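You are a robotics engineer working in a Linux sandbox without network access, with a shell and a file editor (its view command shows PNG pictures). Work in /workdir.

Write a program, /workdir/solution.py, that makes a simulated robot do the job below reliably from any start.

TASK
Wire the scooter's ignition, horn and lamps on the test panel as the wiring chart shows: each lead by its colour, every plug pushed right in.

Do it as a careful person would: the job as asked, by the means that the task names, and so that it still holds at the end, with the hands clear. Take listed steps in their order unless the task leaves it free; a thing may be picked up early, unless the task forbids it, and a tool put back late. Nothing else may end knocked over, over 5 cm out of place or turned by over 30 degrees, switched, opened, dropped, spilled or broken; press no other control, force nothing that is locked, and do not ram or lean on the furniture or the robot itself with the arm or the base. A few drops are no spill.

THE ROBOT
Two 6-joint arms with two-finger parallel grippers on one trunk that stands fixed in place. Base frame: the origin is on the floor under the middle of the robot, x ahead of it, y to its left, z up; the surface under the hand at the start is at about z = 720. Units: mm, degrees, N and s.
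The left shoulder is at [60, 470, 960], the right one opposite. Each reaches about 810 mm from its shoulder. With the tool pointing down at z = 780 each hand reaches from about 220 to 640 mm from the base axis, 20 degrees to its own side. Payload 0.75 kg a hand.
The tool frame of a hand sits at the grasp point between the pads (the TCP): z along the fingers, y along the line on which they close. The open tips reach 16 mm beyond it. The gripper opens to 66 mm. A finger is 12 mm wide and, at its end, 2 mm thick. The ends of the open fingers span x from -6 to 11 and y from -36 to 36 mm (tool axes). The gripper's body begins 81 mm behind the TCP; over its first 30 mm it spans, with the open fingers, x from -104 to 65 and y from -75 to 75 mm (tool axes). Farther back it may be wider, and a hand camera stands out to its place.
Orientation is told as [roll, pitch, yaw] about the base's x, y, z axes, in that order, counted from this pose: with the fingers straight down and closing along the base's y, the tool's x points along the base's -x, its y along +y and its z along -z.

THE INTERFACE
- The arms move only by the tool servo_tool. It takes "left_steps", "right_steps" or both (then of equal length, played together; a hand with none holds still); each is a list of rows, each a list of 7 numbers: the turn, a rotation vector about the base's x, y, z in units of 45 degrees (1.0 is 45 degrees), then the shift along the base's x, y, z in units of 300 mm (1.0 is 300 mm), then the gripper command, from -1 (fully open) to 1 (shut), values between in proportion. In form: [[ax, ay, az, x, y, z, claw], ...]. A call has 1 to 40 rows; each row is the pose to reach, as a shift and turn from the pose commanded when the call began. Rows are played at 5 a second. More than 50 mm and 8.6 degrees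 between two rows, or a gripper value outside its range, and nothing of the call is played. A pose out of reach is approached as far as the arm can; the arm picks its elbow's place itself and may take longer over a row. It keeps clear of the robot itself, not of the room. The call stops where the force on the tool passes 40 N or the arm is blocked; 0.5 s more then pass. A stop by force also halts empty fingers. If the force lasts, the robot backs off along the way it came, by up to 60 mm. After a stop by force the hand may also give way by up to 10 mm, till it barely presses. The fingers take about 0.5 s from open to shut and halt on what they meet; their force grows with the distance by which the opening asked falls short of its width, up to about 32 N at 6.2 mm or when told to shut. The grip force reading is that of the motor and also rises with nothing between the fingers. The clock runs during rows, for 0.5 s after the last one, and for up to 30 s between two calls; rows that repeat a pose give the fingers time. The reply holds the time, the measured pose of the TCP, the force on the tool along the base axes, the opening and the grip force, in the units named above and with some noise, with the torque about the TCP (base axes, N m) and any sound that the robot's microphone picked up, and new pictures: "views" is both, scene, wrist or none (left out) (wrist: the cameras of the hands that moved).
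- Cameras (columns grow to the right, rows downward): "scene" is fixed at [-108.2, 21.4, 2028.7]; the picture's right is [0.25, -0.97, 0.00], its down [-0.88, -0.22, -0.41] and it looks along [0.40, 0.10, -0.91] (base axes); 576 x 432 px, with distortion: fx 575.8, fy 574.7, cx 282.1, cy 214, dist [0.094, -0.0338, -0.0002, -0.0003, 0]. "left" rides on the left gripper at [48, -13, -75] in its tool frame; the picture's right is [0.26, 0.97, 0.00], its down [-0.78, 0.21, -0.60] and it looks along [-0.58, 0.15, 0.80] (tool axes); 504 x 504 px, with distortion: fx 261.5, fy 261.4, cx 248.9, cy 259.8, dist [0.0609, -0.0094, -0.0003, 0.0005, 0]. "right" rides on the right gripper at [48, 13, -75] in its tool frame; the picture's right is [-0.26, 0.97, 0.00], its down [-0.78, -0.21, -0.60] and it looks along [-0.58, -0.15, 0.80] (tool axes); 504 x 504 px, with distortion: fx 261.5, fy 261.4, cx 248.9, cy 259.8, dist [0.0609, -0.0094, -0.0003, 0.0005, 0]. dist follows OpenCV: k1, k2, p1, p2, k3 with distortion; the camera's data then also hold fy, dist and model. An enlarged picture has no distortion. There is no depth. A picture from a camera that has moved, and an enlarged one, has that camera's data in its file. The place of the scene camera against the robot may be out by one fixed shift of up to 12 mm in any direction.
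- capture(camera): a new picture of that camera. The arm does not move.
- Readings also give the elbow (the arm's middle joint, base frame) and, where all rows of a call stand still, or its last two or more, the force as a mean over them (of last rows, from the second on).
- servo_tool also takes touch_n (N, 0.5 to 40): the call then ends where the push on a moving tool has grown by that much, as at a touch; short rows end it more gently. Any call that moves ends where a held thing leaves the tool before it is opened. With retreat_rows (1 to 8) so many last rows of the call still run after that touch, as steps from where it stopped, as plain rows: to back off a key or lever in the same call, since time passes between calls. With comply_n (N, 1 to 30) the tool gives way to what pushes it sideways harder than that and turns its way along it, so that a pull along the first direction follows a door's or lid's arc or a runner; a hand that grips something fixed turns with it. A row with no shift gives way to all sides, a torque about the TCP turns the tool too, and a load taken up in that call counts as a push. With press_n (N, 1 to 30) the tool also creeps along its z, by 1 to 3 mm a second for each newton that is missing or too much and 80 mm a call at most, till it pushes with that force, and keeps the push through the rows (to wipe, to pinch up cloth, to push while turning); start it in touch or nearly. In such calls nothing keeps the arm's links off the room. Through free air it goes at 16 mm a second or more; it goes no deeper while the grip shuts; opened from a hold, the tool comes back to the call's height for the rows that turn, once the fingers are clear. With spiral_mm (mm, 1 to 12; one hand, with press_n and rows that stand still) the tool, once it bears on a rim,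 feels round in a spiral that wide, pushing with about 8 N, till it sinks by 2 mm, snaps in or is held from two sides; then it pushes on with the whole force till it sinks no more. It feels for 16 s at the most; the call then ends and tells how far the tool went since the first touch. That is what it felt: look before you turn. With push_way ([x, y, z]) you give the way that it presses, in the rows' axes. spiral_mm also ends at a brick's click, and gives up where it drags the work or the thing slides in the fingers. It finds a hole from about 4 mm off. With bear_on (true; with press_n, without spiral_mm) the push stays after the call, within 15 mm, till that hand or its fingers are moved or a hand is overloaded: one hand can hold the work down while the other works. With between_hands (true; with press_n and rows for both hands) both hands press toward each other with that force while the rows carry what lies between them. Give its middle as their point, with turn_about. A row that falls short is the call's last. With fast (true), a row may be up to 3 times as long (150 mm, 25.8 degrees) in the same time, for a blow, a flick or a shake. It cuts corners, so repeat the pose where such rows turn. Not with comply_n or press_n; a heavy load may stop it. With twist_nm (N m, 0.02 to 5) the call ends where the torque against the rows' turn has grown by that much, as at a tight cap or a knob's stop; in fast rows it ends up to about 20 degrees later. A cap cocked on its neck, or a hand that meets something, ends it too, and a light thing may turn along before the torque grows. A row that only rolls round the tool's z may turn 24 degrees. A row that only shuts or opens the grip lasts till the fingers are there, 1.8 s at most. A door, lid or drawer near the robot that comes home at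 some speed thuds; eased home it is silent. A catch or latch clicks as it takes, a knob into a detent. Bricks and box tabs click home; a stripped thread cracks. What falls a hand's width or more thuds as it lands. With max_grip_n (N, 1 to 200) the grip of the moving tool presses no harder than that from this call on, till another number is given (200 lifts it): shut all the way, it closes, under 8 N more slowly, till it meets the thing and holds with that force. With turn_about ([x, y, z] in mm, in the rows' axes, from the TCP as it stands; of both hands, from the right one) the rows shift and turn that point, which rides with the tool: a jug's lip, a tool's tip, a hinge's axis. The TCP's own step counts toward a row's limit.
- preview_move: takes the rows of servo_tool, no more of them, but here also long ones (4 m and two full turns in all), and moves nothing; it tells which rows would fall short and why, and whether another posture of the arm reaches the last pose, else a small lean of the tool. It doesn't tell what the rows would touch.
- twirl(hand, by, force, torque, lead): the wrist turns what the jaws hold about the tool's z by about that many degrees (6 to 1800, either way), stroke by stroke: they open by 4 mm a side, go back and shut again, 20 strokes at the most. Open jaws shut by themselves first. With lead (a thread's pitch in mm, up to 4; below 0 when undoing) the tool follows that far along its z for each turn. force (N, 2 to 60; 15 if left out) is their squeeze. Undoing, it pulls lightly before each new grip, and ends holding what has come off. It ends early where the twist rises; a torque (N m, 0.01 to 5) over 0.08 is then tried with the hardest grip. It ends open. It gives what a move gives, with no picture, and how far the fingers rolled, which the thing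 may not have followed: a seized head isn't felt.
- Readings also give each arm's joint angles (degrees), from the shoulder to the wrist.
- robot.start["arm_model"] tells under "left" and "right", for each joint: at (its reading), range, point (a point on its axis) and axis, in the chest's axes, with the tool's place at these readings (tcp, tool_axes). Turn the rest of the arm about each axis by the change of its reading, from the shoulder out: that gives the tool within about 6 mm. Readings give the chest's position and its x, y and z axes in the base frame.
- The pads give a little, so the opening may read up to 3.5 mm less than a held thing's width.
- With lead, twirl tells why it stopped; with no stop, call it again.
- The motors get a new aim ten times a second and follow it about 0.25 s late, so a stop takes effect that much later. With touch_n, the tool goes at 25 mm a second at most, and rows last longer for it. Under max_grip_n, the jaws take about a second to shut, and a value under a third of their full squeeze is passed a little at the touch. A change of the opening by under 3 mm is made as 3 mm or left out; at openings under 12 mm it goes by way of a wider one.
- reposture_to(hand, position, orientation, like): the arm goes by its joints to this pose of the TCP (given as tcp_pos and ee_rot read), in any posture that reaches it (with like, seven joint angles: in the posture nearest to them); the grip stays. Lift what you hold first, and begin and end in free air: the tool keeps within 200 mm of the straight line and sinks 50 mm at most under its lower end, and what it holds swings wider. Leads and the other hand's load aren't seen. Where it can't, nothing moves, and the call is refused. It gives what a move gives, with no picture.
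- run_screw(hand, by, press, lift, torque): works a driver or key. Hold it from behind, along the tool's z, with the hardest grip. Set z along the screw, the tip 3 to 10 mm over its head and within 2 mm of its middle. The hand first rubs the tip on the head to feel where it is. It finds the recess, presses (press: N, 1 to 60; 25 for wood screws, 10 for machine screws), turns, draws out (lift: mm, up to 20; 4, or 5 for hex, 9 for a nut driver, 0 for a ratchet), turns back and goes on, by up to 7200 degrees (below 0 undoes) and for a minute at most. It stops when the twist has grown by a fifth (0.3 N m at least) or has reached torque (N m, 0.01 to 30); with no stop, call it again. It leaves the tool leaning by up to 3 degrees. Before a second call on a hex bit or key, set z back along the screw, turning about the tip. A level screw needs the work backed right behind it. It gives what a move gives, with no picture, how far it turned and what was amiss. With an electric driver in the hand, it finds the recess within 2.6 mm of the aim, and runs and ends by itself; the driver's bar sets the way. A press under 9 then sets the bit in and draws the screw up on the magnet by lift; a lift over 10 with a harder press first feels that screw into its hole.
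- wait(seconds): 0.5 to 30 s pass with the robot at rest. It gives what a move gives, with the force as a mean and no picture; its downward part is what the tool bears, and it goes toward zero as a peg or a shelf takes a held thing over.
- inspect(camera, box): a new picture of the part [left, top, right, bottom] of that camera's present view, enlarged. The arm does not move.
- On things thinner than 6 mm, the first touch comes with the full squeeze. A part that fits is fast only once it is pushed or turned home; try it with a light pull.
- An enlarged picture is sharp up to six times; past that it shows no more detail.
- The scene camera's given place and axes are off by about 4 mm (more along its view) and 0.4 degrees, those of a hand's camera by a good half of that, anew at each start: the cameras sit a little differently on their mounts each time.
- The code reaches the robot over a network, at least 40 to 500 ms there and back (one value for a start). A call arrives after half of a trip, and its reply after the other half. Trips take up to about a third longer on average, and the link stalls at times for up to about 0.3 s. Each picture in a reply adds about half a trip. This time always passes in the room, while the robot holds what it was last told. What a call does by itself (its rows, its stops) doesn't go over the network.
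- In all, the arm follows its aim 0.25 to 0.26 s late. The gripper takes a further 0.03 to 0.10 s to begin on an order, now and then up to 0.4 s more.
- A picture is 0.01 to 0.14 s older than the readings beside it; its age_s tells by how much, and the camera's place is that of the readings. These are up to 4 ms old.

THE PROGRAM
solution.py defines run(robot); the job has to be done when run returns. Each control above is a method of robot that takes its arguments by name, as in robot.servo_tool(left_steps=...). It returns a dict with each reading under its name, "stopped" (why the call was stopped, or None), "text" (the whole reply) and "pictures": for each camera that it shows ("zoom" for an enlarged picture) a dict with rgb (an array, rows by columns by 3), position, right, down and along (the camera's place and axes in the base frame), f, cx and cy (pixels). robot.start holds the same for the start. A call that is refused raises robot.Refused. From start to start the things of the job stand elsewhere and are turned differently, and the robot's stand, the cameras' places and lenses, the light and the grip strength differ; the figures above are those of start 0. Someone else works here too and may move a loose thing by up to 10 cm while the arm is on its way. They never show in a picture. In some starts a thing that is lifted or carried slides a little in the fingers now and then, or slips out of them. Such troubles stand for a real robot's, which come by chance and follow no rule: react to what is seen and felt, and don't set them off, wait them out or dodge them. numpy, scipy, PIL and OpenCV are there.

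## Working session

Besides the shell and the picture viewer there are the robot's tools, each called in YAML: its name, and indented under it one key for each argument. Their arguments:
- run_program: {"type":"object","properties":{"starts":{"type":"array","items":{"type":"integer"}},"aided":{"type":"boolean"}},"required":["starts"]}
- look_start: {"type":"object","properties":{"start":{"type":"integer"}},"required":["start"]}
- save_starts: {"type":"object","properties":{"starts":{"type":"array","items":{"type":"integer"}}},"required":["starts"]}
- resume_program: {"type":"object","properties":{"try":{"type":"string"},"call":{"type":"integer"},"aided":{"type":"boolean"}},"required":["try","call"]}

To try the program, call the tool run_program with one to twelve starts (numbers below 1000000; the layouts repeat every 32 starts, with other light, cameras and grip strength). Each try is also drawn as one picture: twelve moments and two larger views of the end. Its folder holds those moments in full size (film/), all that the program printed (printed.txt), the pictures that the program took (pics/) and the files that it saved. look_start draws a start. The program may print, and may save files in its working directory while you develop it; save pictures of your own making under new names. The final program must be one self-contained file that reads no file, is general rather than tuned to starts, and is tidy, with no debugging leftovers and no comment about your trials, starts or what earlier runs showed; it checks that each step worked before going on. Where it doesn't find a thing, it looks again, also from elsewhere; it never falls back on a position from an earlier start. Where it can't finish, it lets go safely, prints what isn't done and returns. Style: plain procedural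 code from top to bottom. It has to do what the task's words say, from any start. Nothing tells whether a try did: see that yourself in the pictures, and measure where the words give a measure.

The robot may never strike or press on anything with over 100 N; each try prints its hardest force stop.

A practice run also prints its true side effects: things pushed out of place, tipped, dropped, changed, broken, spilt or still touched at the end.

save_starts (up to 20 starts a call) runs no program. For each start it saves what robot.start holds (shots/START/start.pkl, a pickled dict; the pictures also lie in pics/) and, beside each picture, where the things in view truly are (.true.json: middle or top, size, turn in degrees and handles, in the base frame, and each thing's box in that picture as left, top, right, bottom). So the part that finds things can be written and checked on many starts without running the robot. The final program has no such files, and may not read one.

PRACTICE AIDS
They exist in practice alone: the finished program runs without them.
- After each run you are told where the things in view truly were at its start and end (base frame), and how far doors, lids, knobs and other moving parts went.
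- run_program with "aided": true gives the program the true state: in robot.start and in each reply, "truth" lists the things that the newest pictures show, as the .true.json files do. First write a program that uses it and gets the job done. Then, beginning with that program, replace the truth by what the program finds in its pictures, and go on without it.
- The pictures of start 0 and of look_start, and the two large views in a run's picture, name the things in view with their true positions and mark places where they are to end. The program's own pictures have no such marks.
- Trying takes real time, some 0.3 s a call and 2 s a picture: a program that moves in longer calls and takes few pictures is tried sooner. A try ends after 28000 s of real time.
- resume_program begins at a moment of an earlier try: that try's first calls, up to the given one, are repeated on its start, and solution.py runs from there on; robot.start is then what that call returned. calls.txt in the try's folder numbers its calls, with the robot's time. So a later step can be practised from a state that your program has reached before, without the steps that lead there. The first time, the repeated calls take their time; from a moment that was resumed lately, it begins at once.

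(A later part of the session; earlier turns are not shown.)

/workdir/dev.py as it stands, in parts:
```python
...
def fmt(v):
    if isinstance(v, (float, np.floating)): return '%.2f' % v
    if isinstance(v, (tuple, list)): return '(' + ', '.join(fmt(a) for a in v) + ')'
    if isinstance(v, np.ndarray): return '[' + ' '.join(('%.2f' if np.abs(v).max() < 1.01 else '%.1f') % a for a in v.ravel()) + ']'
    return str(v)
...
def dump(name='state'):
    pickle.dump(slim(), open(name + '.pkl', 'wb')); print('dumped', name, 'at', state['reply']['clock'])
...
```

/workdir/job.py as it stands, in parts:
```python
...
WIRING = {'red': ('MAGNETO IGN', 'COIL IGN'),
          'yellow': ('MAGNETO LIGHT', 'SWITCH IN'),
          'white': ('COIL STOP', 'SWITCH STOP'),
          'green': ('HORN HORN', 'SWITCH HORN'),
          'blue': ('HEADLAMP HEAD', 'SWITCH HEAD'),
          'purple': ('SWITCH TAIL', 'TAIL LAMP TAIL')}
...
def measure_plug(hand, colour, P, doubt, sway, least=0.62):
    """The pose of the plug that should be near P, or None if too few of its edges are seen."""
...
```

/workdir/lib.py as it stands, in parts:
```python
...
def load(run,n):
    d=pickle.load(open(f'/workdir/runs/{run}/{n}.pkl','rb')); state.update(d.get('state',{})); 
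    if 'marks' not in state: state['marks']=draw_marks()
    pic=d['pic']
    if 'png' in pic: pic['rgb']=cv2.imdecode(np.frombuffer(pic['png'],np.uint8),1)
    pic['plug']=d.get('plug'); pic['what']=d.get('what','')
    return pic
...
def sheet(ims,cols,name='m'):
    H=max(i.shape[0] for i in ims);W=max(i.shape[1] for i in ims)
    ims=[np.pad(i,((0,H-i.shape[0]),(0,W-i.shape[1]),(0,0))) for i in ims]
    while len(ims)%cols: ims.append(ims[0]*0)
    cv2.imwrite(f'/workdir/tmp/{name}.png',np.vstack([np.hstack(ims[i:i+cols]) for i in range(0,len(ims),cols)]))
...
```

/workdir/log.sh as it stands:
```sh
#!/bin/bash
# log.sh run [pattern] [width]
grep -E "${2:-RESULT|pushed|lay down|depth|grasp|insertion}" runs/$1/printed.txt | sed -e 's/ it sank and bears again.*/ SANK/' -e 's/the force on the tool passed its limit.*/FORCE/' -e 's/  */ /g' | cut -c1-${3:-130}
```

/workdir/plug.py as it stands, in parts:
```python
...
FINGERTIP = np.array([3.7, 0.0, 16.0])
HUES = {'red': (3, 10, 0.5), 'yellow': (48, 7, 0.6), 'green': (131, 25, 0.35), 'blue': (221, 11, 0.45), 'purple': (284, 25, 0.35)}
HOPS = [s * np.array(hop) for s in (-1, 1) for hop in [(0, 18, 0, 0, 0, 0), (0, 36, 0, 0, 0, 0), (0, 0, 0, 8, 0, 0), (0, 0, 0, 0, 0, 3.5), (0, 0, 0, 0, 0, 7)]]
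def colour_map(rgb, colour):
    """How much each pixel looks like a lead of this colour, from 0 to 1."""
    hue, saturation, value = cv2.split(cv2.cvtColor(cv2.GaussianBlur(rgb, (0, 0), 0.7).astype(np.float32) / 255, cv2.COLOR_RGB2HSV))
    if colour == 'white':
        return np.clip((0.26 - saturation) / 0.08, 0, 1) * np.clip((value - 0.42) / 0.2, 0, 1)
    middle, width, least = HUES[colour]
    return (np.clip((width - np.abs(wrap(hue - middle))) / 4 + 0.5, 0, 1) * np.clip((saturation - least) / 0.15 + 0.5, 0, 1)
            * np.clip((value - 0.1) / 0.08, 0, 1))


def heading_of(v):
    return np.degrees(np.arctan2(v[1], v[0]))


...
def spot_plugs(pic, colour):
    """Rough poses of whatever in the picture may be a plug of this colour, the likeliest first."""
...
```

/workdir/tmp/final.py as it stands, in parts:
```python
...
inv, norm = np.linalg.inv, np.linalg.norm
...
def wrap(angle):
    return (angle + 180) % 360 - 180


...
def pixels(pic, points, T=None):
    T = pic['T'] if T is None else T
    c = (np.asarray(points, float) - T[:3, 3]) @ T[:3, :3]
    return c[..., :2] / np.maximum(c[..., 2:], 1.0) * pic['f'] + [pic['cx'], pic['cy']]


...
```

View /workdir/tmp/m.png

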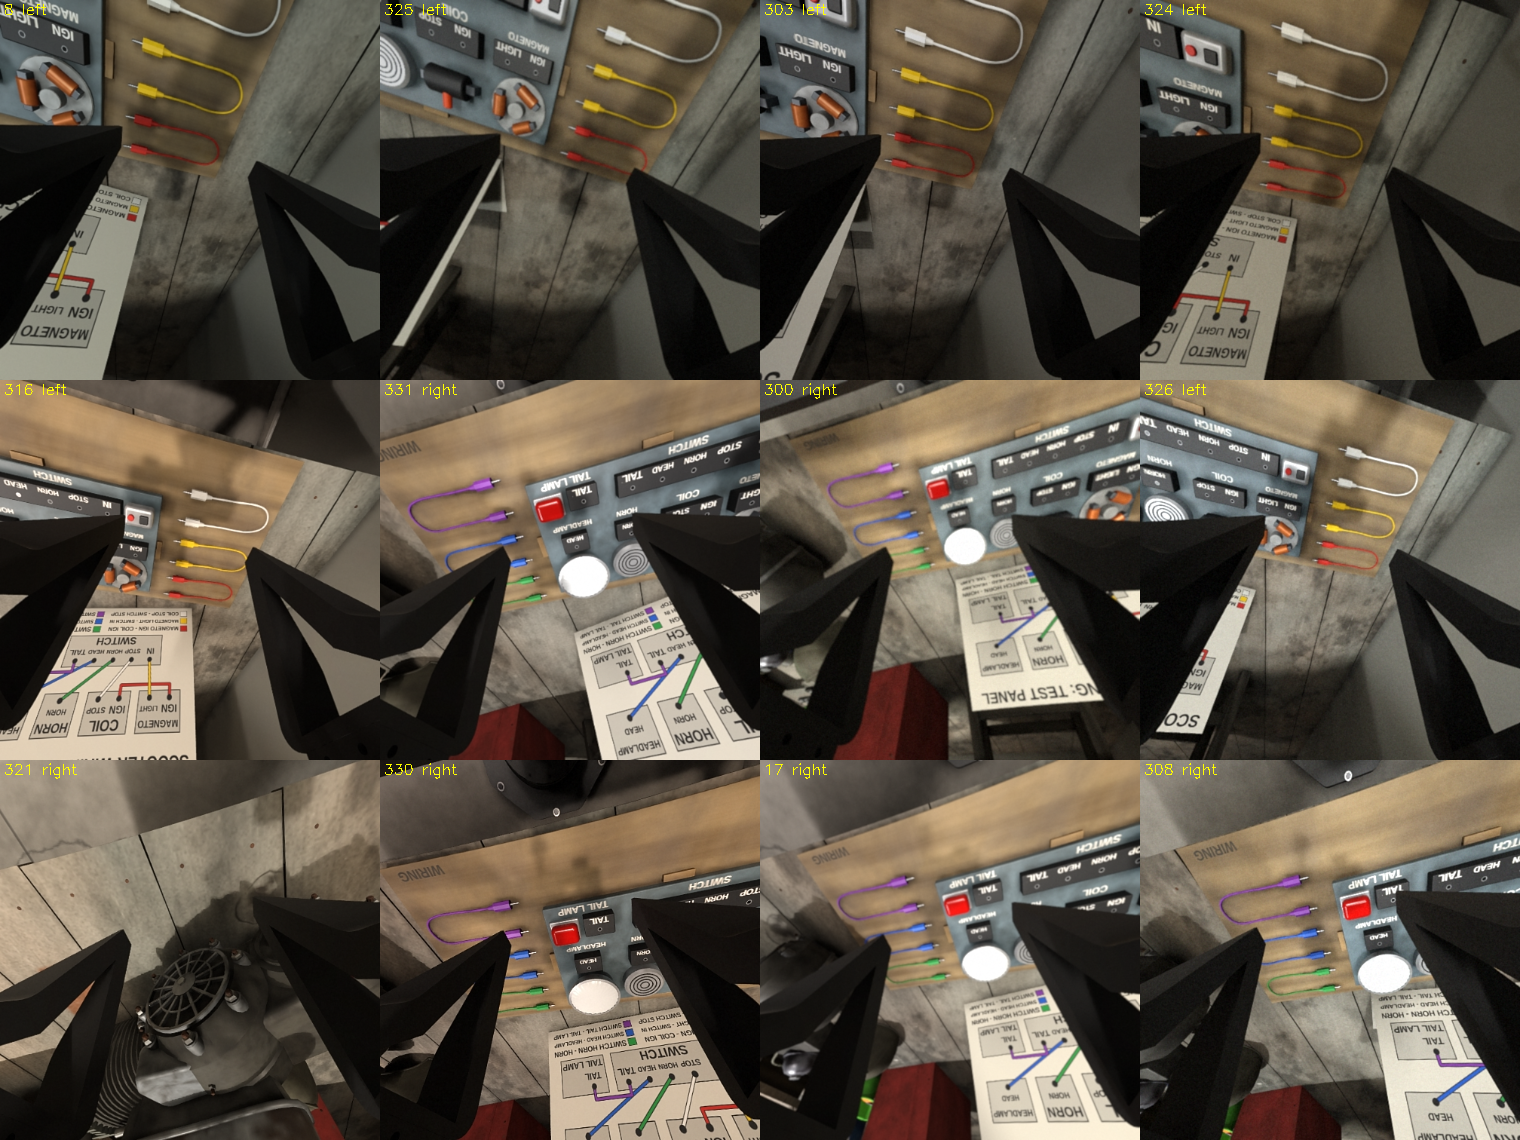

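```bash
cd /workdir && cat > t48.py <<'EOF'
exec(open('/workdir/lib.py').read())
import glob
def wood(rgb):
    hsv=cv2.cvtColor(cv2.GaussianBlur(rgb,(0,0),1).astype(np.float32)/255,cv2.COLOR_RGB2HSV)
    m=(hsv[...,0]>25)&(hsv[...,0]<55)&(hsv[...,1]>0.25)&(hsv[...,1]<0.6)&(hsv[...,2]>0.3)
    v=hsv[m]
    return np.median(v[v[:,2]>=np.percentile(v[:,2],70)],0)[2] if len(v)>100 else 0
for d in sorted(glob.glob('runs/0[2-4]*')):
    run=d.split('/')[1]
    if not os.path.exists(d+'/printed.txt'): continue
    out={'l':[], 'r':[]}
    for l in open(d+'/printed.txt'):
        w=l.split()
        if len(w)>4 and w[2] in('overlook','survey') and os.path.exists(f'{d}/{w[3]}.pkl'):
            out[w[1]].append(wood(load(run,w[3])['rgb']))
    if out['l'] and out['r']: print(run,[np.percentile(v,[0,50,100]).round(2) for v in out.values()])
EOF
python3 t48.py; ls runs/041_start128/pics | head -5
```

```text
024_start1 [array([0.49, 0.57, 0.7 ]), array([0.59, 0.64, 0.7 ])]
024_start2 [array([0.44, 0.5 , 0.53]), array([0.55, 0.58, 0.66])]
027_start30 [array([0.47, 0.54, 0.55]), array([0.55, 0.57, 0.6 ])]
027_start5 [array([0.47, 0.53, 0.54]), array([0.56, 0.63, 0.65])]
028_start33 [array([0.5 , 0.63, 0.73]), array([0.62, 0.7 , 0.72])]
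028_start35 [array([0.51, 0.54, 0.59]), array([0.49, 0.53, 0.62])]
028_start38 [array([0.54, 0.61, 0.68]), array([0.68, 0.71, 0.79])]
028_start45 [array([0.53, 0.61, 0.7 ]), array([0.61, 0.61, 0.62])]
028_start49 [array([0.54, 0.58, 0.71]), array([0.49, 0.57, 0.64])]
028_start55 [array([0.52, 0.54, 0.56]), array([0.57, 0.62, 0.65])]
031_start38 [array([0.6 , 0.62, 0.64]), array([0.64, 0.68, 0.73])]
032_start38 [array([0.57, 0.6 , 0.64]), array([0.67, 0.69, 0.71])]
034_start38 [array([0.57, 0.6 , 0.62]), array([0.63, 0.65, 0.7 ])]
035_start57 [array([0.52, 0.56, 0.64]), array([0.49, 0.53, 0.54])]
035_start65 [array([0.52, 0.54, 0.62]), array([0.56, 0.6 , 0.68])]
035_start67 [array([0.49, 0.55, 0.59]), array([0.48, 0.54, 0.58])]
035_start77 [array([0.49, 0.55, 0.6 ]), array([0.59, 0.65, 0.71])]
035_start81 [array([0.48, 0.52, 0.53]), array([0.57, 0.6 , 0.63])]
035_start87 [array([0.5 , 0.53, 0.57]), array([0.53, 0.57, 0.59])]
040_start106 [array([0.47, 0.51, 0.58]), array([0.57, 0.6 , 0.64])]
040_start110 [array([0.5 , 0.52, 0.55]), array([0.46, 0.52, 0.55])]
040_start115 [array([0.56, 0.61, 0.64]), array([0.64, 0.68, 0.71])]
040_start117 [array([0.5 , 0.51, 0.56]), array([0.53, 0.56, 0.59])]
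040_start120 [array([0.51, 0.55, 0.56]), array([0.57, 0.59, 0.62])]
040_start126 [array([0.53, 0.55, 0.64]), array([0.51, 0.54, 0.59])]
040_start96 [array([0.47, 0.51, 0.52]), array([0.51, 0.6 , 0.64])]
040_start98 [array([0.47, 0.48, 0.54]), array([0.53, 0.58, 0.61])]
041_start128 [array([0.75, 0.85, 1.  ]), array([0.49, 0.58, 0.68])]
041_start129 [array([0.53, 0.57, 0.69]), array([0.55, 0.6 , 0.62])]
041_start132 [array([0.46, 0.52, 0.61]), array([0.51, 0.53, 0.6 ])]
041_start136 [array([0.53, 0.56, 0.63]), array([0.51, 0.57, 0.64])]
041_start139 [array([0.48, 0.55, 0.62]), array([0.55, 0.58, 0.65])]
041_start144 [array([0.55, 0.65, 0.75]), array([0.51, 0.55, 0.59])]
000_left.json
000_left.png
000_right.json
000_right.png
000_scene.json
```

```bash
cd /workdir && cat > t49.py <<'EOF'
exec(open('/workdir/lib.py').read())
ims=[cv2.resize(cv2.imread(f'runs/041_start128/pics/000_{c}.png'),(380,380)) for c in ('left','right')]
for n in ('p007','p013','p018','p071','p083','p086'):
    ims.append(cv2.resize(load('041_start128',n)['rgb'][:,:,::-1],(380,380)))
sheet(ims,4)
rows=[]
for s in sorted(int(a) for a in os.listdir('shots')):
    st=pickle.load(open(f'shots/{s}/start.pkl','rb'))
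    for cam in ('left','right'):
        rgb=st['pictures'][cam]['rgb']; g=rgb.mean(2)
        rows.append((g.mean(),np.percentile(g,99),s,cam,g[-60:,:60].mean()))
rows.sort()
for r in rows[:8]+rows[-4:]: print([fmt(a) for a in r])
g=cv2.imread('runs/041_start128/pics/000_left.png').mean(2); print(g.mean(),np.percentile(g,99),g[-60:,:60].mean())
EOF
python3 t49.py
```

```text
['56.05', '152.33', '339', 'left', '27.10']
['58.16', '168.00', '13', 'right', '8.01']
['60.15', '157.33', '303', 'left', '114.70']
['60.97', '157.67', '304', 'left', '42.96']
['61.21', '163.67', '1', 'right', '5.17']
['62.23', '176.00', '19', 'left', '20.26']
['62.28', '160.00', '20', 'right', '8.93']
['62.52', '178.00', '325', 'left', '26.71']
['94.36', '238.00', '23', 'left', '64.75']
['98.11', '240.67', '17', 'right', '25.41']
['99.12', '254.00', '331', 'right', '14.46']
['100.14', '253.67', '308', 'right', '15.65']
121.41552369404552 255.0 167.59453703703701
```

View /workdir/tmp/m.png

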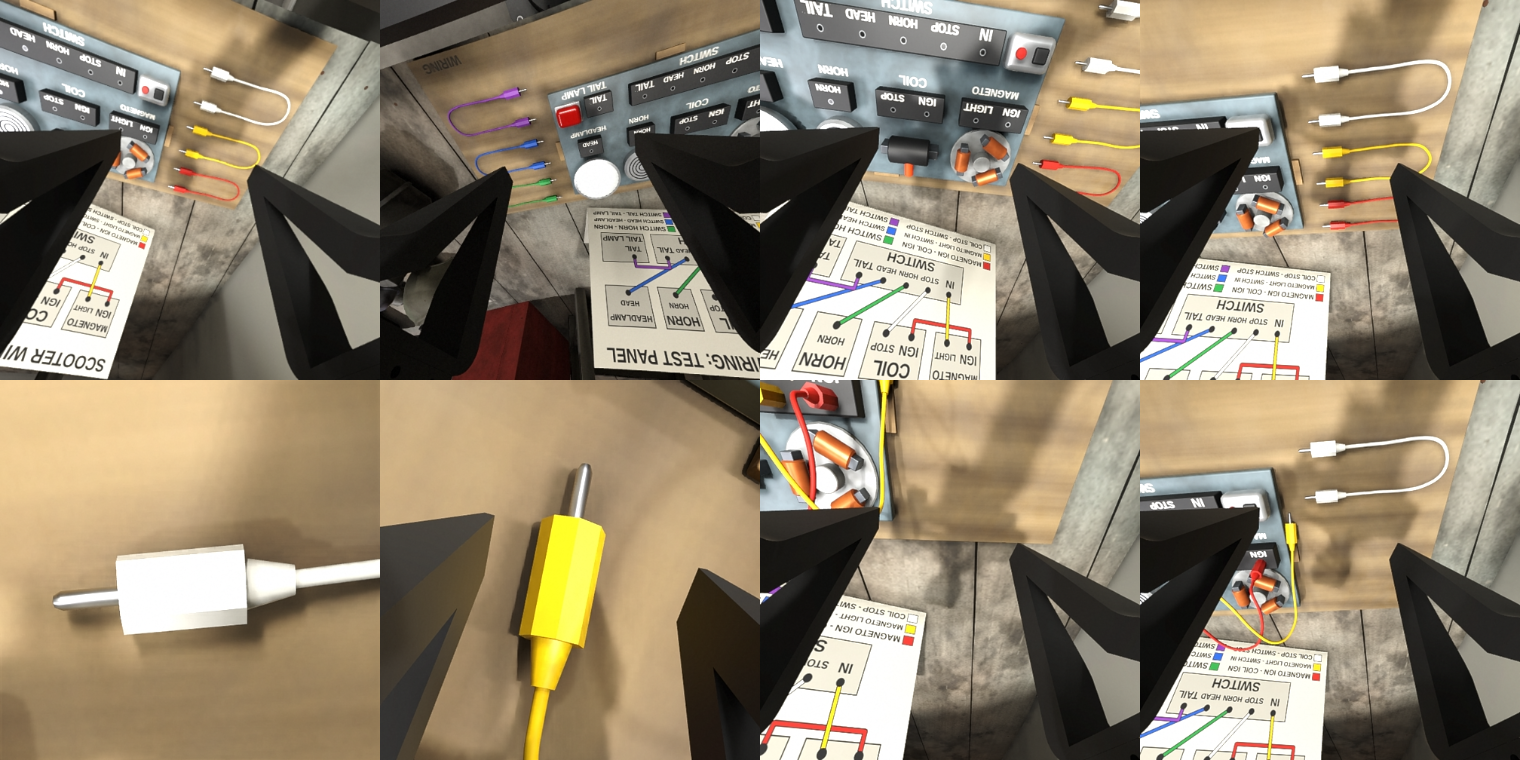

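```bash
cd /workdir && cp job.py job_v11.py && cp plug.py plug_v2.py && python3 - <<'EOF'
import glob,re,numpy as np
from collections import Counter
d=[];o=Counter();sh=Counter()
for f in sorted(glob.glob('runs/04[01]*/printed.txt')+glob.glob('runs/035*/printed.txt')):
    L=open(f).read().split('\n')
    for i,l in enumerate(L):
        if ' down [' in l:
            v=np.array(re.search(r'\[(.*?)\]',l).group(1).split(),float); d.append((round(np.linalg.norm(v[3:]),1),f[5:17],L[i+1].split()[2]))
        if ' over p' in l:
            n=int(l.split()[4]); o[n]+=1
            if n<3: print(f,l[:70])
print(sorted(d)[-14:], len(d)); print(sorted(o.items()))
EOF
cat > t50.py <<'EOF'
exec(open('/workdir/lib.py').read())
import sys,glob
from multiprocessing import Pool
def note(*a,**k): pass
def cases():
    out=[]
    for d in sorted(glob.glob('runs/04[01]*')):
        run=d.split('/')[1]
        if run=='041_start128': continue
        last=None
        for l in open(d+'/printed.txt'):
            w=l.split()
            if len(w)<4: continue
            if w[2] in('overlook','survey'): last=w[3]
            elif w[2]=='grasp': last=None
            elif w[2]=='plug' and last and float(w[6])>0.7: out.append((run,last,w[3],w[4]))
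    return out[::3]
def trial(c):
    run,n,z,colour=c; res=[]
    for gain in (0.7,1,1.35,1.7):
        pic=load(run,n); zp=load(run,z)
        for p in (pic,zp): p['rgb']=(p['rgb'].astype(np.float32)*gain).clip(0,255).astype(np.uint8)
        globals()['close_up']=lambda *a: zp
        roughs=[r for r in spot_plugs(pic,colour)][:5]
        d=[norm(pixels(zp,r[:3,3])-pixels(zp,zp['plug'][:3,3]))/ (zp['f']/norm(r[:3,3]-zp['T'][:3,3])) for r in roughs]
        if not d or min(d)>15: res.append('S'); continue
        P=measure_plug('left',colour,roughs[int(np.argmin(d))],4,0.3)
        res.append('M' if P is None else '.' if norm(P[:3,3]-zp['plug'][:3,3])<8 else 'x')
    return c,res
if __name__=='__main__':
    if len(sys.argv)>1: exec(sys.argv[1])
    cv2.setNumThreads(1)
    R=Pool(os.cpu_count()).map(trial,cases())
    from collections import Counter
    for colour in WIRING:
        print(colour,[dict(Counter(r[k] for c,r in R if c[3]==colour)) for k in range(4)])
    pickle.dump(R,open('tmp/t50.pkl','wb'))
EOF
nproc; export OMP_NUM_THREADS=1 OPENBLAS_NUM_THREADS=1; time python3 t50.py
```

```text
runs/035_start65/printed.txt  821.6 r over p122 0 | -8 -143 47 q 55 54 68 -74 30 97 g 12.6
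runs/035_start67/printed.txt  491.3 r over p091 0 | -6 -52 50 q 66 43 88 -78 33 106 g 12.7
runs/035_start67/printed.txt  511.4 r over p095 0 | -8 -53 46 q 70 48 84 -87 48 124 g 12.7
runs/040_start115/printed.txt  625.2 r over p108 0 | -9 -145 44 q 62 46 85 -90 30 115 g 12.6
runs/041_start128/printed.txt  499.2 l over p113 0 | -72 111 44 q -62 33 109 45 74 -142 g 12.7
runs/041_start128/printed.txt  610.1 l over p139 0 | -9 18 46 q -64 38 100 63 64 -128 g 12.4
runs/041_start128/printed.txt 1733.6 l over p374 0 | -8 24 46 q -65 30 119 88 48 -138 g 12.4
runs/041_start136/printed.txt  977.2 l over p175 0 | -9 -49 41 q -70 43 99 86 56 -135 g 12.5
[] 0
[(0, 8), (3, 26), (4, 8), (5, 35), (6, 31), (7, 31), (8, 22), (9, 15), (10, 18), (11, 13), (12, 13), (13, 7), (14, 7), (15, 3), (16, 2), (17, 5), (18, 1)]
2
red [{'.': 18}, {'.': 18}, {'.': 18}, {'.': 18}]
yellow [{'.': 13, 'S': 2}, {'.': 13, 'S': 2}, {'.': 13, 'S': 2}, {'.': 6, 'S': 9}]
white [{'.': 17, 'S': 10, 'M': 2}, {'.': 28, 'S': 1}, {'.': 26, 'M': 1, 'S': 2}, {'M': 6, '.': 21, 'S': 2}]
green [{'.': 17, 'S': 4}, {'.': 17, 'S': 4}, {'.': 18, 'S': 3}, {'.': 18, 'S': 3}]
blue [{'.': 17, 'S': 1}, {'.': 17, 'S': 1}, {'.': 17, 'S': 1}, {'.': 17, 'S': 1}]
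purple [{'.': 18, 'S': 3}, {'.': 18, 'S': 3}, {'.': 17, 'S': 4}, {'.': 15, 'S': 6}]
real	2m27.760s
user	3m45.560s
sys	0m36.046s
```

```bash
cd /workdir && python3 - <<'EOF'
import pickle,glob,re,numpy as np
R=pickle.load(open('tmp/t50.pkl','rb'))
for c,r in R:
    if r[1]!='.':
        l=[x for x in open(f'runs/{c[0]}/printed.txt') if ' '+c[2]+' ' in x][0]
        print(c,r,l[:130].strip())
d=[]
for f in sorted(glob.glob('runs/04[01]*/printed.txt')+glob.glob('runs/035*/printed.txt')):
    L=open(f).read().split('\n')
    for i,l in enumerate(L):
        if ' down  [' in l:
            v=np.array(re.search(r'\[(.*?)\]',l).group(1).split(),float); d.append((float(round(np.linalg.norm(v[3:]),1)),f[5:17],L[i+1].split()[2]))
print(sorted(d)[-14:], len(d))
EOF
```

```text
('041_start136', 'p254', 'p265', 'green') ['S', 'S', 'S', 'S'] 1451.2 l plug p265 green 0.55 0.78 [0.7 -49.3 14.5] [0.00 -0.01 -1.00] | -59 28 191 q -50 7 102 -2 56 3 g 65.5
('041_start136', 'p254', 'p284', 'purple') ['S', 'S', 'S', 'S'] 1502.6 l plug p284 purple 0.63 0.79 [-66.8 -115.2 11.8] [-0.00 -0.02 -1.00] | -18 -66 182 q -48 35 61 -17 83 73 g 65.5
('041_start136', 'p254', 'p292', 'yellow') ['S', 'S', 'S', 'S'] 1567.4 l plug p292 yellow 0.46 0.78 [1.4 122.2 12.2] [-0.01 -0.00 -1.00] | -20 119 40 q -58 25 129 87 46 -144 g 26.3
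('041_start136', 'p294', 'p298', 'green') ['S', 'S', '.', '.'] 1597.0 r plug p298 green 0.72 0.73 [1.0 -49.5 13.2] [0.00 -0.01 -1.00] | -53 -130 189 q 57 24 77 3 63 1 g 65.5
('041_start136', 'p294', 'p318', 'purple') ['S', 'S', 'S', 'S'] 1647.6 l plug p318 purple 0.71 0.82 [-67.1 -115.6 11.7] [0.01 0.00 -1.00] | -18 -67 182 q -48 35 60 -17 83 73 g 66.0
('041_start144', 'p306', 'p312', 'green') ['S', 'S', 'S', 'S'] 1584.9 r plug p312 green 0.75 0.75 [0.6 -50.2 13.7] [0.00 0.01 -1.00] | -61 -126 188 q 49 34 61 -1 69 3 g 65.5
('041_start144', 'p306', 'p319', 'blue') ['S', 'S', 'S', 'S'] 1595.0 r plug p319 blue 0.92 0.75 [-67.1 -4.9 12.8] [0.00 0.00 -1.00] | -82 -66 174 q 54 32 71 0 46 4 g 65.5
('041_start144', 'p306', 'p327', 'purple') ['S', 'S', 'S', 'S'] 1621.9 r plug p327 purple 0.83 0.87 [-67.3 -115.1 12.4] [0.01 0.01 -1.00] | -11 -181 162 q 32 40 59 31 76 -80 g 65.5
('041_start144', 'p412', 'p417', 'green') ['S', 'S', 'S', 'S'] 1908.2 r plug p417 green 0.76 0.72 [0.7 -50.1 13.5] [0.00 0.00 -1.00] | -60 -126 189 q 49 34 61 0 70 3 g 65.5
('041_start144', 'p412', 'p427', 'yellow') ['S', 'S', 'S', 'S'] 1929.2 l plug p427 yellow 0.69 0.80 [-0.6 122.6 16.2] [0.01 0.00 -1.00] | -67 132 181 q -32 11 99 -6 58 3 g 65.8
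('041_start144', 'p412', 'p438', 'white') ['S', 'S', 'S', 'S'] 1968.1 l plug p438 white 0.24 0.78 [-66.6 74.9 12.5] [0.01 -0.00 -1.00] | -33 147 187 q -22 22 81 -21 77 76 g 65.8
[(3.2, '040_start126', 'held'), (3.2, '040_start98/', 'held'), (3.3, '041_start129', 'held'), (3.3, '041_start144', 'held'), (3.4, '035_start57/', 'held'), (3.7, '035_start81/', 'held'), (3.7, '041_start139', 'held'), (3.9, '040_start126', 'held'), (4.3, '035_start87/', 'STOP'), (4.3, '041_start139', 'held'), (4.5, '041_start144', 'STOP'), (5.4, '041_start128', 'held'), (14.1, '041_start136', 'LOST'), (16.7, '041_start128', 'LOST')] 295
```

```bash
cd /workdir && python3 - <<'EOF'
s=open('plug.py').read()
s=s.replace("'yellow': (48, 7, 0.6)","'yellow': (52, 11, 0.6)").replace("'blue': (221, 11, 0.45)","'blue': (219, 13, 0.45)")
old=s[s.index("    if colour == 'white':"):s.index("def heading_of")]
new='''    if colour == 'white':
        light = np.clip(np.percentile(value, 75), 0.36, 0.75)
        return np.clip((0.26 - saturation) / 0.08, 0, 1) * np.clip((value / light - 0.8) / 0.35, 0, 1)
    middle, width, least = HUES[colour]
    least = least - 0.15 * (value > 0.98)  # overexposure washes a colour out
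    return (np.clip((width - np.abs(wrap(hue - middle))) / 4 + 0.5, 0, 1) * np.clip((saturation - least) / 0.15 + 0.5, 0, 1)
            * np.clip((value - 0.1) / 0.08, 0, 1))


'''
s=s.replace(old,new); open('plug.py','w').write(s)
s=open('t50.py').read().replace("elif w[2]=='grasp': last=None","elif w[2] in('grasp','check','short'): last=None").replace("return out[::3]","return [c for i,c in enumerate(out) if i%3==0 or (c[3]=='white' and i%3==1)]")
open('t50.py','w').write(s)
EOF
export OMP_NUM_THREADS=1 OPENBLAS_NUM_THREADS=1; time python3 t50.py; python3 - <<'EOF'
import pickle,glob,re,numpy as np
R=pickle.load(open('/workdir/tmp/t50.pkl','rb'))
for c,r in R:
    if set(r)!={'.'}:
        l=[x for x in open(f'/workdir/runs/{c[0]}/printed.txt') if ' '+c[2]+' ' in x][0]
        print(c,''.join(r),l[18:100].strip())
EOF
```

```text
red [{'.': 18}, {'.': 18}, {'.': 18}, {'.': 18}]
yellow [{'.': 15}, {'.': 15}, {'.': 15}, {'.': 15}]
white [{'.': 52, 'M': 2}, {'.': 54}, {'.': 52, 'M': 2}, {'M': 10, '.': 41, 'S': 3}]
green [{'.': 19}, {'.': 19}, {'.': 19}, {'.': 19}]
blue [{'.': 14}, {'.': 14}, {'.': 14}, {'.': 14}]
purple [{'.': 18}, {'.': 18}, {'.': 18}, {'.': 17, 'S': 1}]
('040_start106', 'p062', 'p063', 'white') ...M white 1.00 0.87 [-117.2 253.0 -28.0] [-0.00 -1.00 -0.05] | -60 249 147 q -9 1 117
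('040_start110', 'p059', 'p060', 'white') ...M white 1.00 0.80 [-117.4 253.1 -28.1] [-0.00 -1.00 -0.06] | -60 249 148 q -17 -6 1
('040_start115', 'p059', 'p060', 'white') ...M white 1.00 0.76 [-117.1 253.2 -27.6] [-0.00 -1.00 -0.06] | -59 249 147 q -9 2 116
('040_start120', 'p055', 'p056', 'white') ...M white 1.00 0.84 [-117.1 252.8 -27.4] [-0.00 -1.00 -0.05] | -61 248 148 q -25 6 11
('040_start96', 'p128', 'p130', 'purple') ...S purple 0.94 0.91 [-116.2 -252.1 -27.1] [-0.01 1.00 -0.03] | -65 -250 132 q 53 21
('040_start98', 'p074', 'p075', 'white') ...M white 0.98 0.82 [-123.3 83.4 -20.6] [-0.73 0.48 -0.49] | -139 32 146 q -49 24 85
('041_start129', 'p094', 'p095', 'white') ...M white 1.00 0.82 [-116.2 256.9 -28.0] [-0.52 -0.85 -0.01] | -56 254 158 q -8 19 90
('041_start136', 'p090', 'p091', 'white') ...M white 0.99 0.84 [-164.5 20.9 -27.4] [-0.41 0.91 -0.02] | -11 12 165 q -46 27 77 -
('041_start136', 'p111', 'p112', 'white') ...M white 0.96 0.79 [-40.4 231.1 -23.7] [0.30 0.91 -0.27] | -33 240 154 q -22 1 117 -
('041_start136', 'p130', 'p131', 'white') ...M white 1.00 0.84 [-141.4 165.9 -27.9] [1.00 -0.04 -0.01] | -171 42 160 q -62 6 109
('041_start144', 'p079', 'p080', 'white') ..MM white 1.00 0.76 [-117.2 252.8 -26.7] [-0.00 -1.00 -0.03] | -65 258 159 q -15 12 1
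('041_start144', 'p097', 'p098', 'white') ...S white 0.97 0.77 [-113.1 172.4 -25.6] [-0.14 0.98 -0.12] | -171 42 159 q -49 19 90
('041_start144', 'p116', 'p118', 'white') ..M. white 0.76 0.79 [-116.7 133.9 -25.5] [0.24 -0.97 -0.03] | -105 165 149 q -31 13 1
('041_start144', 'p246', 'p248', 'white') M..S white 0.74 0.75 [-67.1 74.8 13.2] [0.01 -0.00 -1.00] | -135 -8 141 q -50 30 75 -6
('041_start144', 'p358', 'p362', 'white') M..S white 0.74 0.76 [-67.2 75.0 13.5] [0.01 -0.00 -1.00] | -135 -8 142 q -50 30 75 -6
real	4m46.132s
user	6m46.768s
sys	1m53.874s
```

```bash
cd /workdir && ./log.sh 041_start136 "RESULT|INJ|LOST|STOP|options|grasp|rest|down|SHORT|tow|short" 170 | sed -n 1,140p
```

```text
 106.8 l options ((1.85, left), (4.89, left)) | 70 252 147 q -15 17 95 -2 69 2 g 66.0
 106.8 l grasp 1.85 (32, 50, 0, 0) [62.8 253.8 -28.6] -89.89 | 70 252 147 q -15 17 95 -2 69 2 g 66.0
 121.5 l down [-0.11 0.17 0.07 -0.11 0.47 0.42] | 62 263 -21 q 4 40 107 -55 53 -42 g 32.0
 163.2 l short -0.37 | -14 153 38 q -56 28 124 71 54 -140 g 25.7
RESULT red MAGNETO IGN True True False
 172.3 l options ((4.01, left)) | 73 261 146 q -13 9 108 -3 49 3 g 65.8
 172.3 l grasp 4.01 (24, 50, -12, 1.40) [100.4 228.9 -26.8] -17.30 | 73 261 146 q -13 9 108 -3 49 3 g 65.8
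 193.0 l down [0.08 0.18 -0.03 -0.55 0.06 -0.15] | 92 233 -19 q -10 33 126 -143 23 -37 g 24.4
 241.0 l short -0.42 | -16 50 39 q -65 37 104 61 62 -129 g 25.7
RESULT red COIL IGN True True False
 249.5 l options ((2.00, left), (1.32, left)) | 29 245 153 q -17 11 104 -3 68 2 g 65.8
 249.5 l grasp 2.00 (32, 50, 0, 0) [20.2 252.7 -28.5] -90.10 | 29 245 153 q -17 11 104 -3 68 2 g 65.8
 265.6 l down [0.4 0.0 -0.0 -0.9 -1.6 -0.7] | 22 264 -20 q 5 36 117 -59 49 -35 g 31.7
 306.3 l short -0.48 | -18 113 39 q -60 29 124 79 53 -141 g 25.7
RESULT yellow MAGNETO LIGHT True True False
 315.0 l options ((2.94, left)) | -21 249 151 q -19 2 115 -2 64 2 g 65.8
 315.0 l grasp 2.94 (32, 50, 24, 0) [-19.3 215.9 -22.1] 159.54 | -21 249 151 q -19 2 115 -2 64 2 g 65.8
 325.6 l down [-0.22 -0.11 -0.17 -0.10 -0.18 0.05] | -12 217 -14 q -15 38 102 -19 64 31 g 31.7
 366.0 l short -0.30 | -74 96 40 q -65 41 97 39 84 -143 g 25.7
RESULT yellow SWITCH IN True True False
 374.9 l options ((0.88, left), (0.90, left)) | -62 247 154 q -22 -4 122 -2 64 3 g 65.8
 374.9 l grasp 0.90 (32, 50, 0, 0) [-70.0 253.0 -27.9] -89.87 | -62 247 154 q -22 -4 122 -2 64 3 g 65.8
 390.8 l down [0.3 -0.1 -0.0 0.3 -1.1 0.1] | -69 262 -20 q 6 29 137 -69 44 -19 g 31.7
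 409.8 l INJECTED | -121 -99 135 q -72 39 64 17 86 -148 g 12.5
 417.7 l LOST | -8 19 61 q -65 36 97 56 63 -123 g 0.0
 464.3 l options ((8.33, left)) | -11 11 166 q -46 27 77 -3 79 63 g 65.8
 464.3 l grasp 8.33 (32, 61, 7, 0) [-164.5 20.9 -27.4] 113.91 | -11 11 166 q -46 27 77 -3 79 63 g 65.8
 487.8 l down [0.03 0.05 -0.41 0.75 0.09 -0.45] | -162 15 -18 q -61 46 87 -5 77 11 g 31.7
 502.1 l INJECTED | -176 42 269 q -85 2 102 39 89 -146 g 12.5
 513.8 l options ((12.89, left), (14.67, left)) | -167 23 160 q -63 9 105 -2 69 3 g 66.0
 513.8 l grasp 12.89 (32, 90, 0, 0) [-133.7 67.5 -29.1] -145.24 | -167 23 160 q -63 9 105 -2 69 3 g 66.0
 531.6 l STOP [-1.0 0.0 5.8] stopped in row 2 (left hand): FORCE
 531.6 l down [2.3 0.0 -0.9 -3.8 -10.4 -8.8] | -125 60 -7 q -54 25 119 -5 34 -85 g 32.0
 534.9 l LOST | -131 66 16 q -54 22 119 -4 39 -85 g 0.0
 540.1 l options ((11.45, left), (inf, left)) | -120 38 150 q -56 11 103 -3 68 4 g 66.0
 540.1 l grasp 11.45 (32, 90, 0, 0) [-132.0 61.4 -28.2] -143.99 | -120 38 150 q -56 11 103 -3 68 4 g 66.0
 556.1 l down [-0.1 0.2 0.1 1.3 0.8 0.5] | -133 61 -19 q -56 28 119 0 34 -91 g 31.7
 559.5 l rest 11.37 ([-45.0 245.0 -28.5], 55.70) | -129 59 11 q -56 23 118 0 39 -91 g 12.5
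 617.4 l options ((6.38, left)) | -44 235 154 q -22 -1 119 -3 64 62 g 65.5
 617.4 l grasp 6.38 (24, 56, -36, 1.40) [-40.4 231.1 -23.7] 71.79 | -44 235 154 q -22 -1 119 -3 64 62 g 65.5
 642.2 l down [-0.1 -0.1 0.3 -1.4 0.2 -1.0] | -49 226 -14 q -44 25 144 103 34 -50 g 24.2
 655.6 l INJECTED | -140 101 291 q -70 -9 105 27 86 -136 g 12.5
 667.0 l options ((14.72, left), (15.28, left)) | -171 42 160 q -62 6 109 -3 68 3 g 66.0
 667.0 l grasp 15.28 (21, 61, 0, 2.90) [-125.0 87.1 -28.2] -87.96 | -171 42 160 q -62 6 109 -3 68 3 g 66.0
 686.6 l down [-0.13 -0.06 -0.14 -0.46 0.00 0.07] | -123 95 -16 q -39 23 138 -91 22 -43 g 21.1
 738.5 l short 2.39 | -17 15 41 q -66 40 96 58 64 -127 g 25.7
 756.2 l short -0.04 | -10 15 59 q -66 38 95 57 65 -126 g 26.3
RESULT white COIL STOP True True False
dumped COIL_STOP at 758.8
 785.7 l options ((0.83, left)) | -136 41 144 q -58 9 107 -1 65 -56 g 66.0
 785.7 l grasp 0.83 (32, 50, 0, 0) [-141.2 -21.4 -23.7] 138.28 | -136 41 144 q -58 9 107 -1 65 -56 g 66.0
 798.5 l down [0.01 0.10 0.10 -0.26 -0.38 -0.59] | -136 -26 -13 q -60 47 80 -8 74 -13 g 32.0
 847.4 l short -0.26 | -75 56 40 q -68 46 86 37 89 -143 g 25.5
RESULT white SWITCH STOP True True False
dumped SWITCH_STOP at 849.5
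 859.9 l options ((3.01, right), (6.48, right)) | -88 328 266 q -6 -19 115 -2 86 -7 g 65.5
 859.9 r grasp 3.01 (32, 50, 0, 0) [61.6 -252.0 -29.3] 90.23 | 68 -247 139 q 39 35 67 4 78 0 g 66.0
 878.2 r down [-0.11 0.07 -0.03 -0.40 0.74 0.43] | 63 -262 -21 q 24 42 101 71 38 59 g 32.0
 902.0 r INJECTED | -96 -127 120 q 71 22 101 -37 38 34 g 12.5
 908.5 r LOST | -7 -56 53 q 67 44 82 -67 35 97 g 0.0
 933.4 l options ((7.93, left)) | -89 328 267 q -6 -19 115 -3 86 -7 g 65.5
 939.2 l grasp 7.93 (32, 61, 0, 0) [-147.0 -7.3 -28.5] 120.45 | -89 328 267 q -6 -19 115 -3 86 -7 g 65.5
 951.9 l down [-0.1 0.5 0.2 0.4 -0.4 2.1] | -144 -12 -20 q -62 49 79 -3 78 -1 g 31.7
1010.7 r short 3.52 | -16 -60 41 q 68 45 85 -71 34 104 g 25.7
1039.0 r short 0.20 | -11 -55 65 q 68 43 84 -72 35 105 g 25.5
RESULT green HORN HORN True True False
1047.0 l options ((inf, left)) | -90 330 269 q -6 -21 115 -2 86 -6 g 65.5
RESULT green SWITCH HORN False None None
1053.0 l options ((2.66, right), (2.46, right)) | -90 330 269 q -6 -21 115 -2 86 -6 g 65.5
1053.0 r grasp 2.46 (32, 56, 0, 0) [19.7 -251.6 -27.9] 89.88 | 30 -245 156 q 42 27 77 4 75 0 g 65.5
1071.4 r down [-0.2 -0.2 -0.1 -0.0 1.9 -0.0] | 22 -260 -18 q 30 37 108 65 31 68 g 31.7
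1127.1 r short -0.27 | -17 -147 40 q 63 34 111 -109 31 139 g 25.5
RESULT blue HEADLAMP HEAD True True False
1135.4 l options ((1.91, left)) | -90 330 270 q -6 -21 115 -2 86 -6 g 65.5
1143.0 l grasp 1.91 (32, 50, -7, 0) [-136.3 -13.5 -22.8] 137.91 | -90 330 270 q -6 -21 115 -2 86 -6 g 65.5
1155.0 l down [0.1 -0.1 -0.1 -0.6 0.6 1.1] | -131 -17 -15 q -61 47 81 -3 74 -20 g 31.7
1203.4 l short -0.16 | -76 -21 38 q -71 56 63 36 98 -136 g 25.5
RESULT blue SWITCH HEAD True True False
1216.4 l options ((3.66, right), (4.91, right)) | -88 327 268 q -6 -19 114 -3 87 -6 g 65.5
1216.4 r grasp 4.91 (32, 50, 0, 0) [-70.5 -251.7 -27.7] 89.76 | -67 -246 142 q 51 17 96 4 68 0 g 65.5
1234.0 r down [0.1 -0.2 0.3 -1.7 0.6 0.7] | -70 -263 -21 q 35 32 128 103 30 33 g 31.7
1285.0 r short 4.83 | -62 -59 47 q 51 40 94 88 31 -113 g 25.5
1304.9 r short -0.19 | -65 -58 62 q 51 38 94 89 32 -112 g 26.5
RESULT purple SWITCH TAIL True True False
1314.2 l options ((1.33, right)) | -90 328 270 q -6 -20 115 -3 87 -6 g 65.5
1314.2 r grasp 1.33 (32, 50, -7, 0) [-85.8 -201.9 -14.7] -116.27 | -131 -235 150 q 59 11 103 3 65 0 g 66.0
1328.1 r down [0.0 -0.4 0.2 -2.4 -0.9 -0.0] | -82 -199 -3 q 53 34 101 14 39 -21 g 32.0
1362.7 r short -0.00 | -64 -129 45 q 47 32 110 100 30 -127 g 25.5
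RESULT purple TAIL LAMP TAIL True True False
1380.9 r checked COIL STOP 0.24 | -72 -73 173 q 62 24 83 3 42 1 g 65.5
1392.3 l checked SWITCH STOP None | -63 135 184 q -39 -6 119 -2 53 4 g 65.5
1411.6 l checked SWITCH STOP None | -68 98 196 q -52 2 108 14 67 -76 g 65.5
1428.8 l checked SWITCH STOP 0.16 | -30 145 195 q -27 2 108 -18 67 81 g 65.5
1436.2 l options ((inf, left)) | -111 -47 152 q -62 25 83 -1 74 3 g 65.5
RESULT green SWITCH HORN False None None
1451.2 l checked COIL STOP None | -59 28 191 q -50 7 102 -2 56 3 g 65.5
1462.9 l checked SWITCH STOP None | -64 133 191 q -39 -7 119 -2 53 3 g 65.5
1484.9 l checked COIL STOP 0.33 | -71 -6 193 q -60 16 90 13 70 -72 g 65.5
1491.1 l checked SWITCH STOP None | -69 98 192 q -52 2 108 14 66 -76 g 65.5
1510.9 l checked SWITCH STOP 0.44 | -28 146 192 q -27 3 107 -17 67 81 g 65.5
1520.5 l short 0.13 | -5 181 41 q -6 23 133 -91 47 150 g 25.5
1551.5 l short -0.18 | -3 177 60 q -7 20 132 -87 47 146 g 26.3
1567.4 l short -0.12 | -20 119 40 q -58 25 129 87 46 -144 g 26.3
1584.4 r short -0.15 | -66 -66 40 q 53 39 98 95 26 -116 g 25.5
1592.3 l options ((inf, left)) | -88 331 264 q -6 -20 116 -2 85 -6 g 66.0
RESULT green SWITCH HORN False None None
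1606.8 r checked COIL STOP 0.31 | -72 -73 172 q 62 24 84 3 41 1 g 65.5
1618.1 l checked SWITCH STOP None | -66 135 183 q -39 -6 120 -2 53 3 g 66.0
1636.1 l checked SWITCH STOP None | -68 98 195 q -52 2 108 14 67 -76 g 66.0
1651.9 l checked SWITCH STOP 0.19 | -30 144 196 q -27 2 107 -18 67 81 g 66.0
1661.8 l short 0.02 | -5 181 42 q -6 23 133 -90 46 149 g 26.0
```

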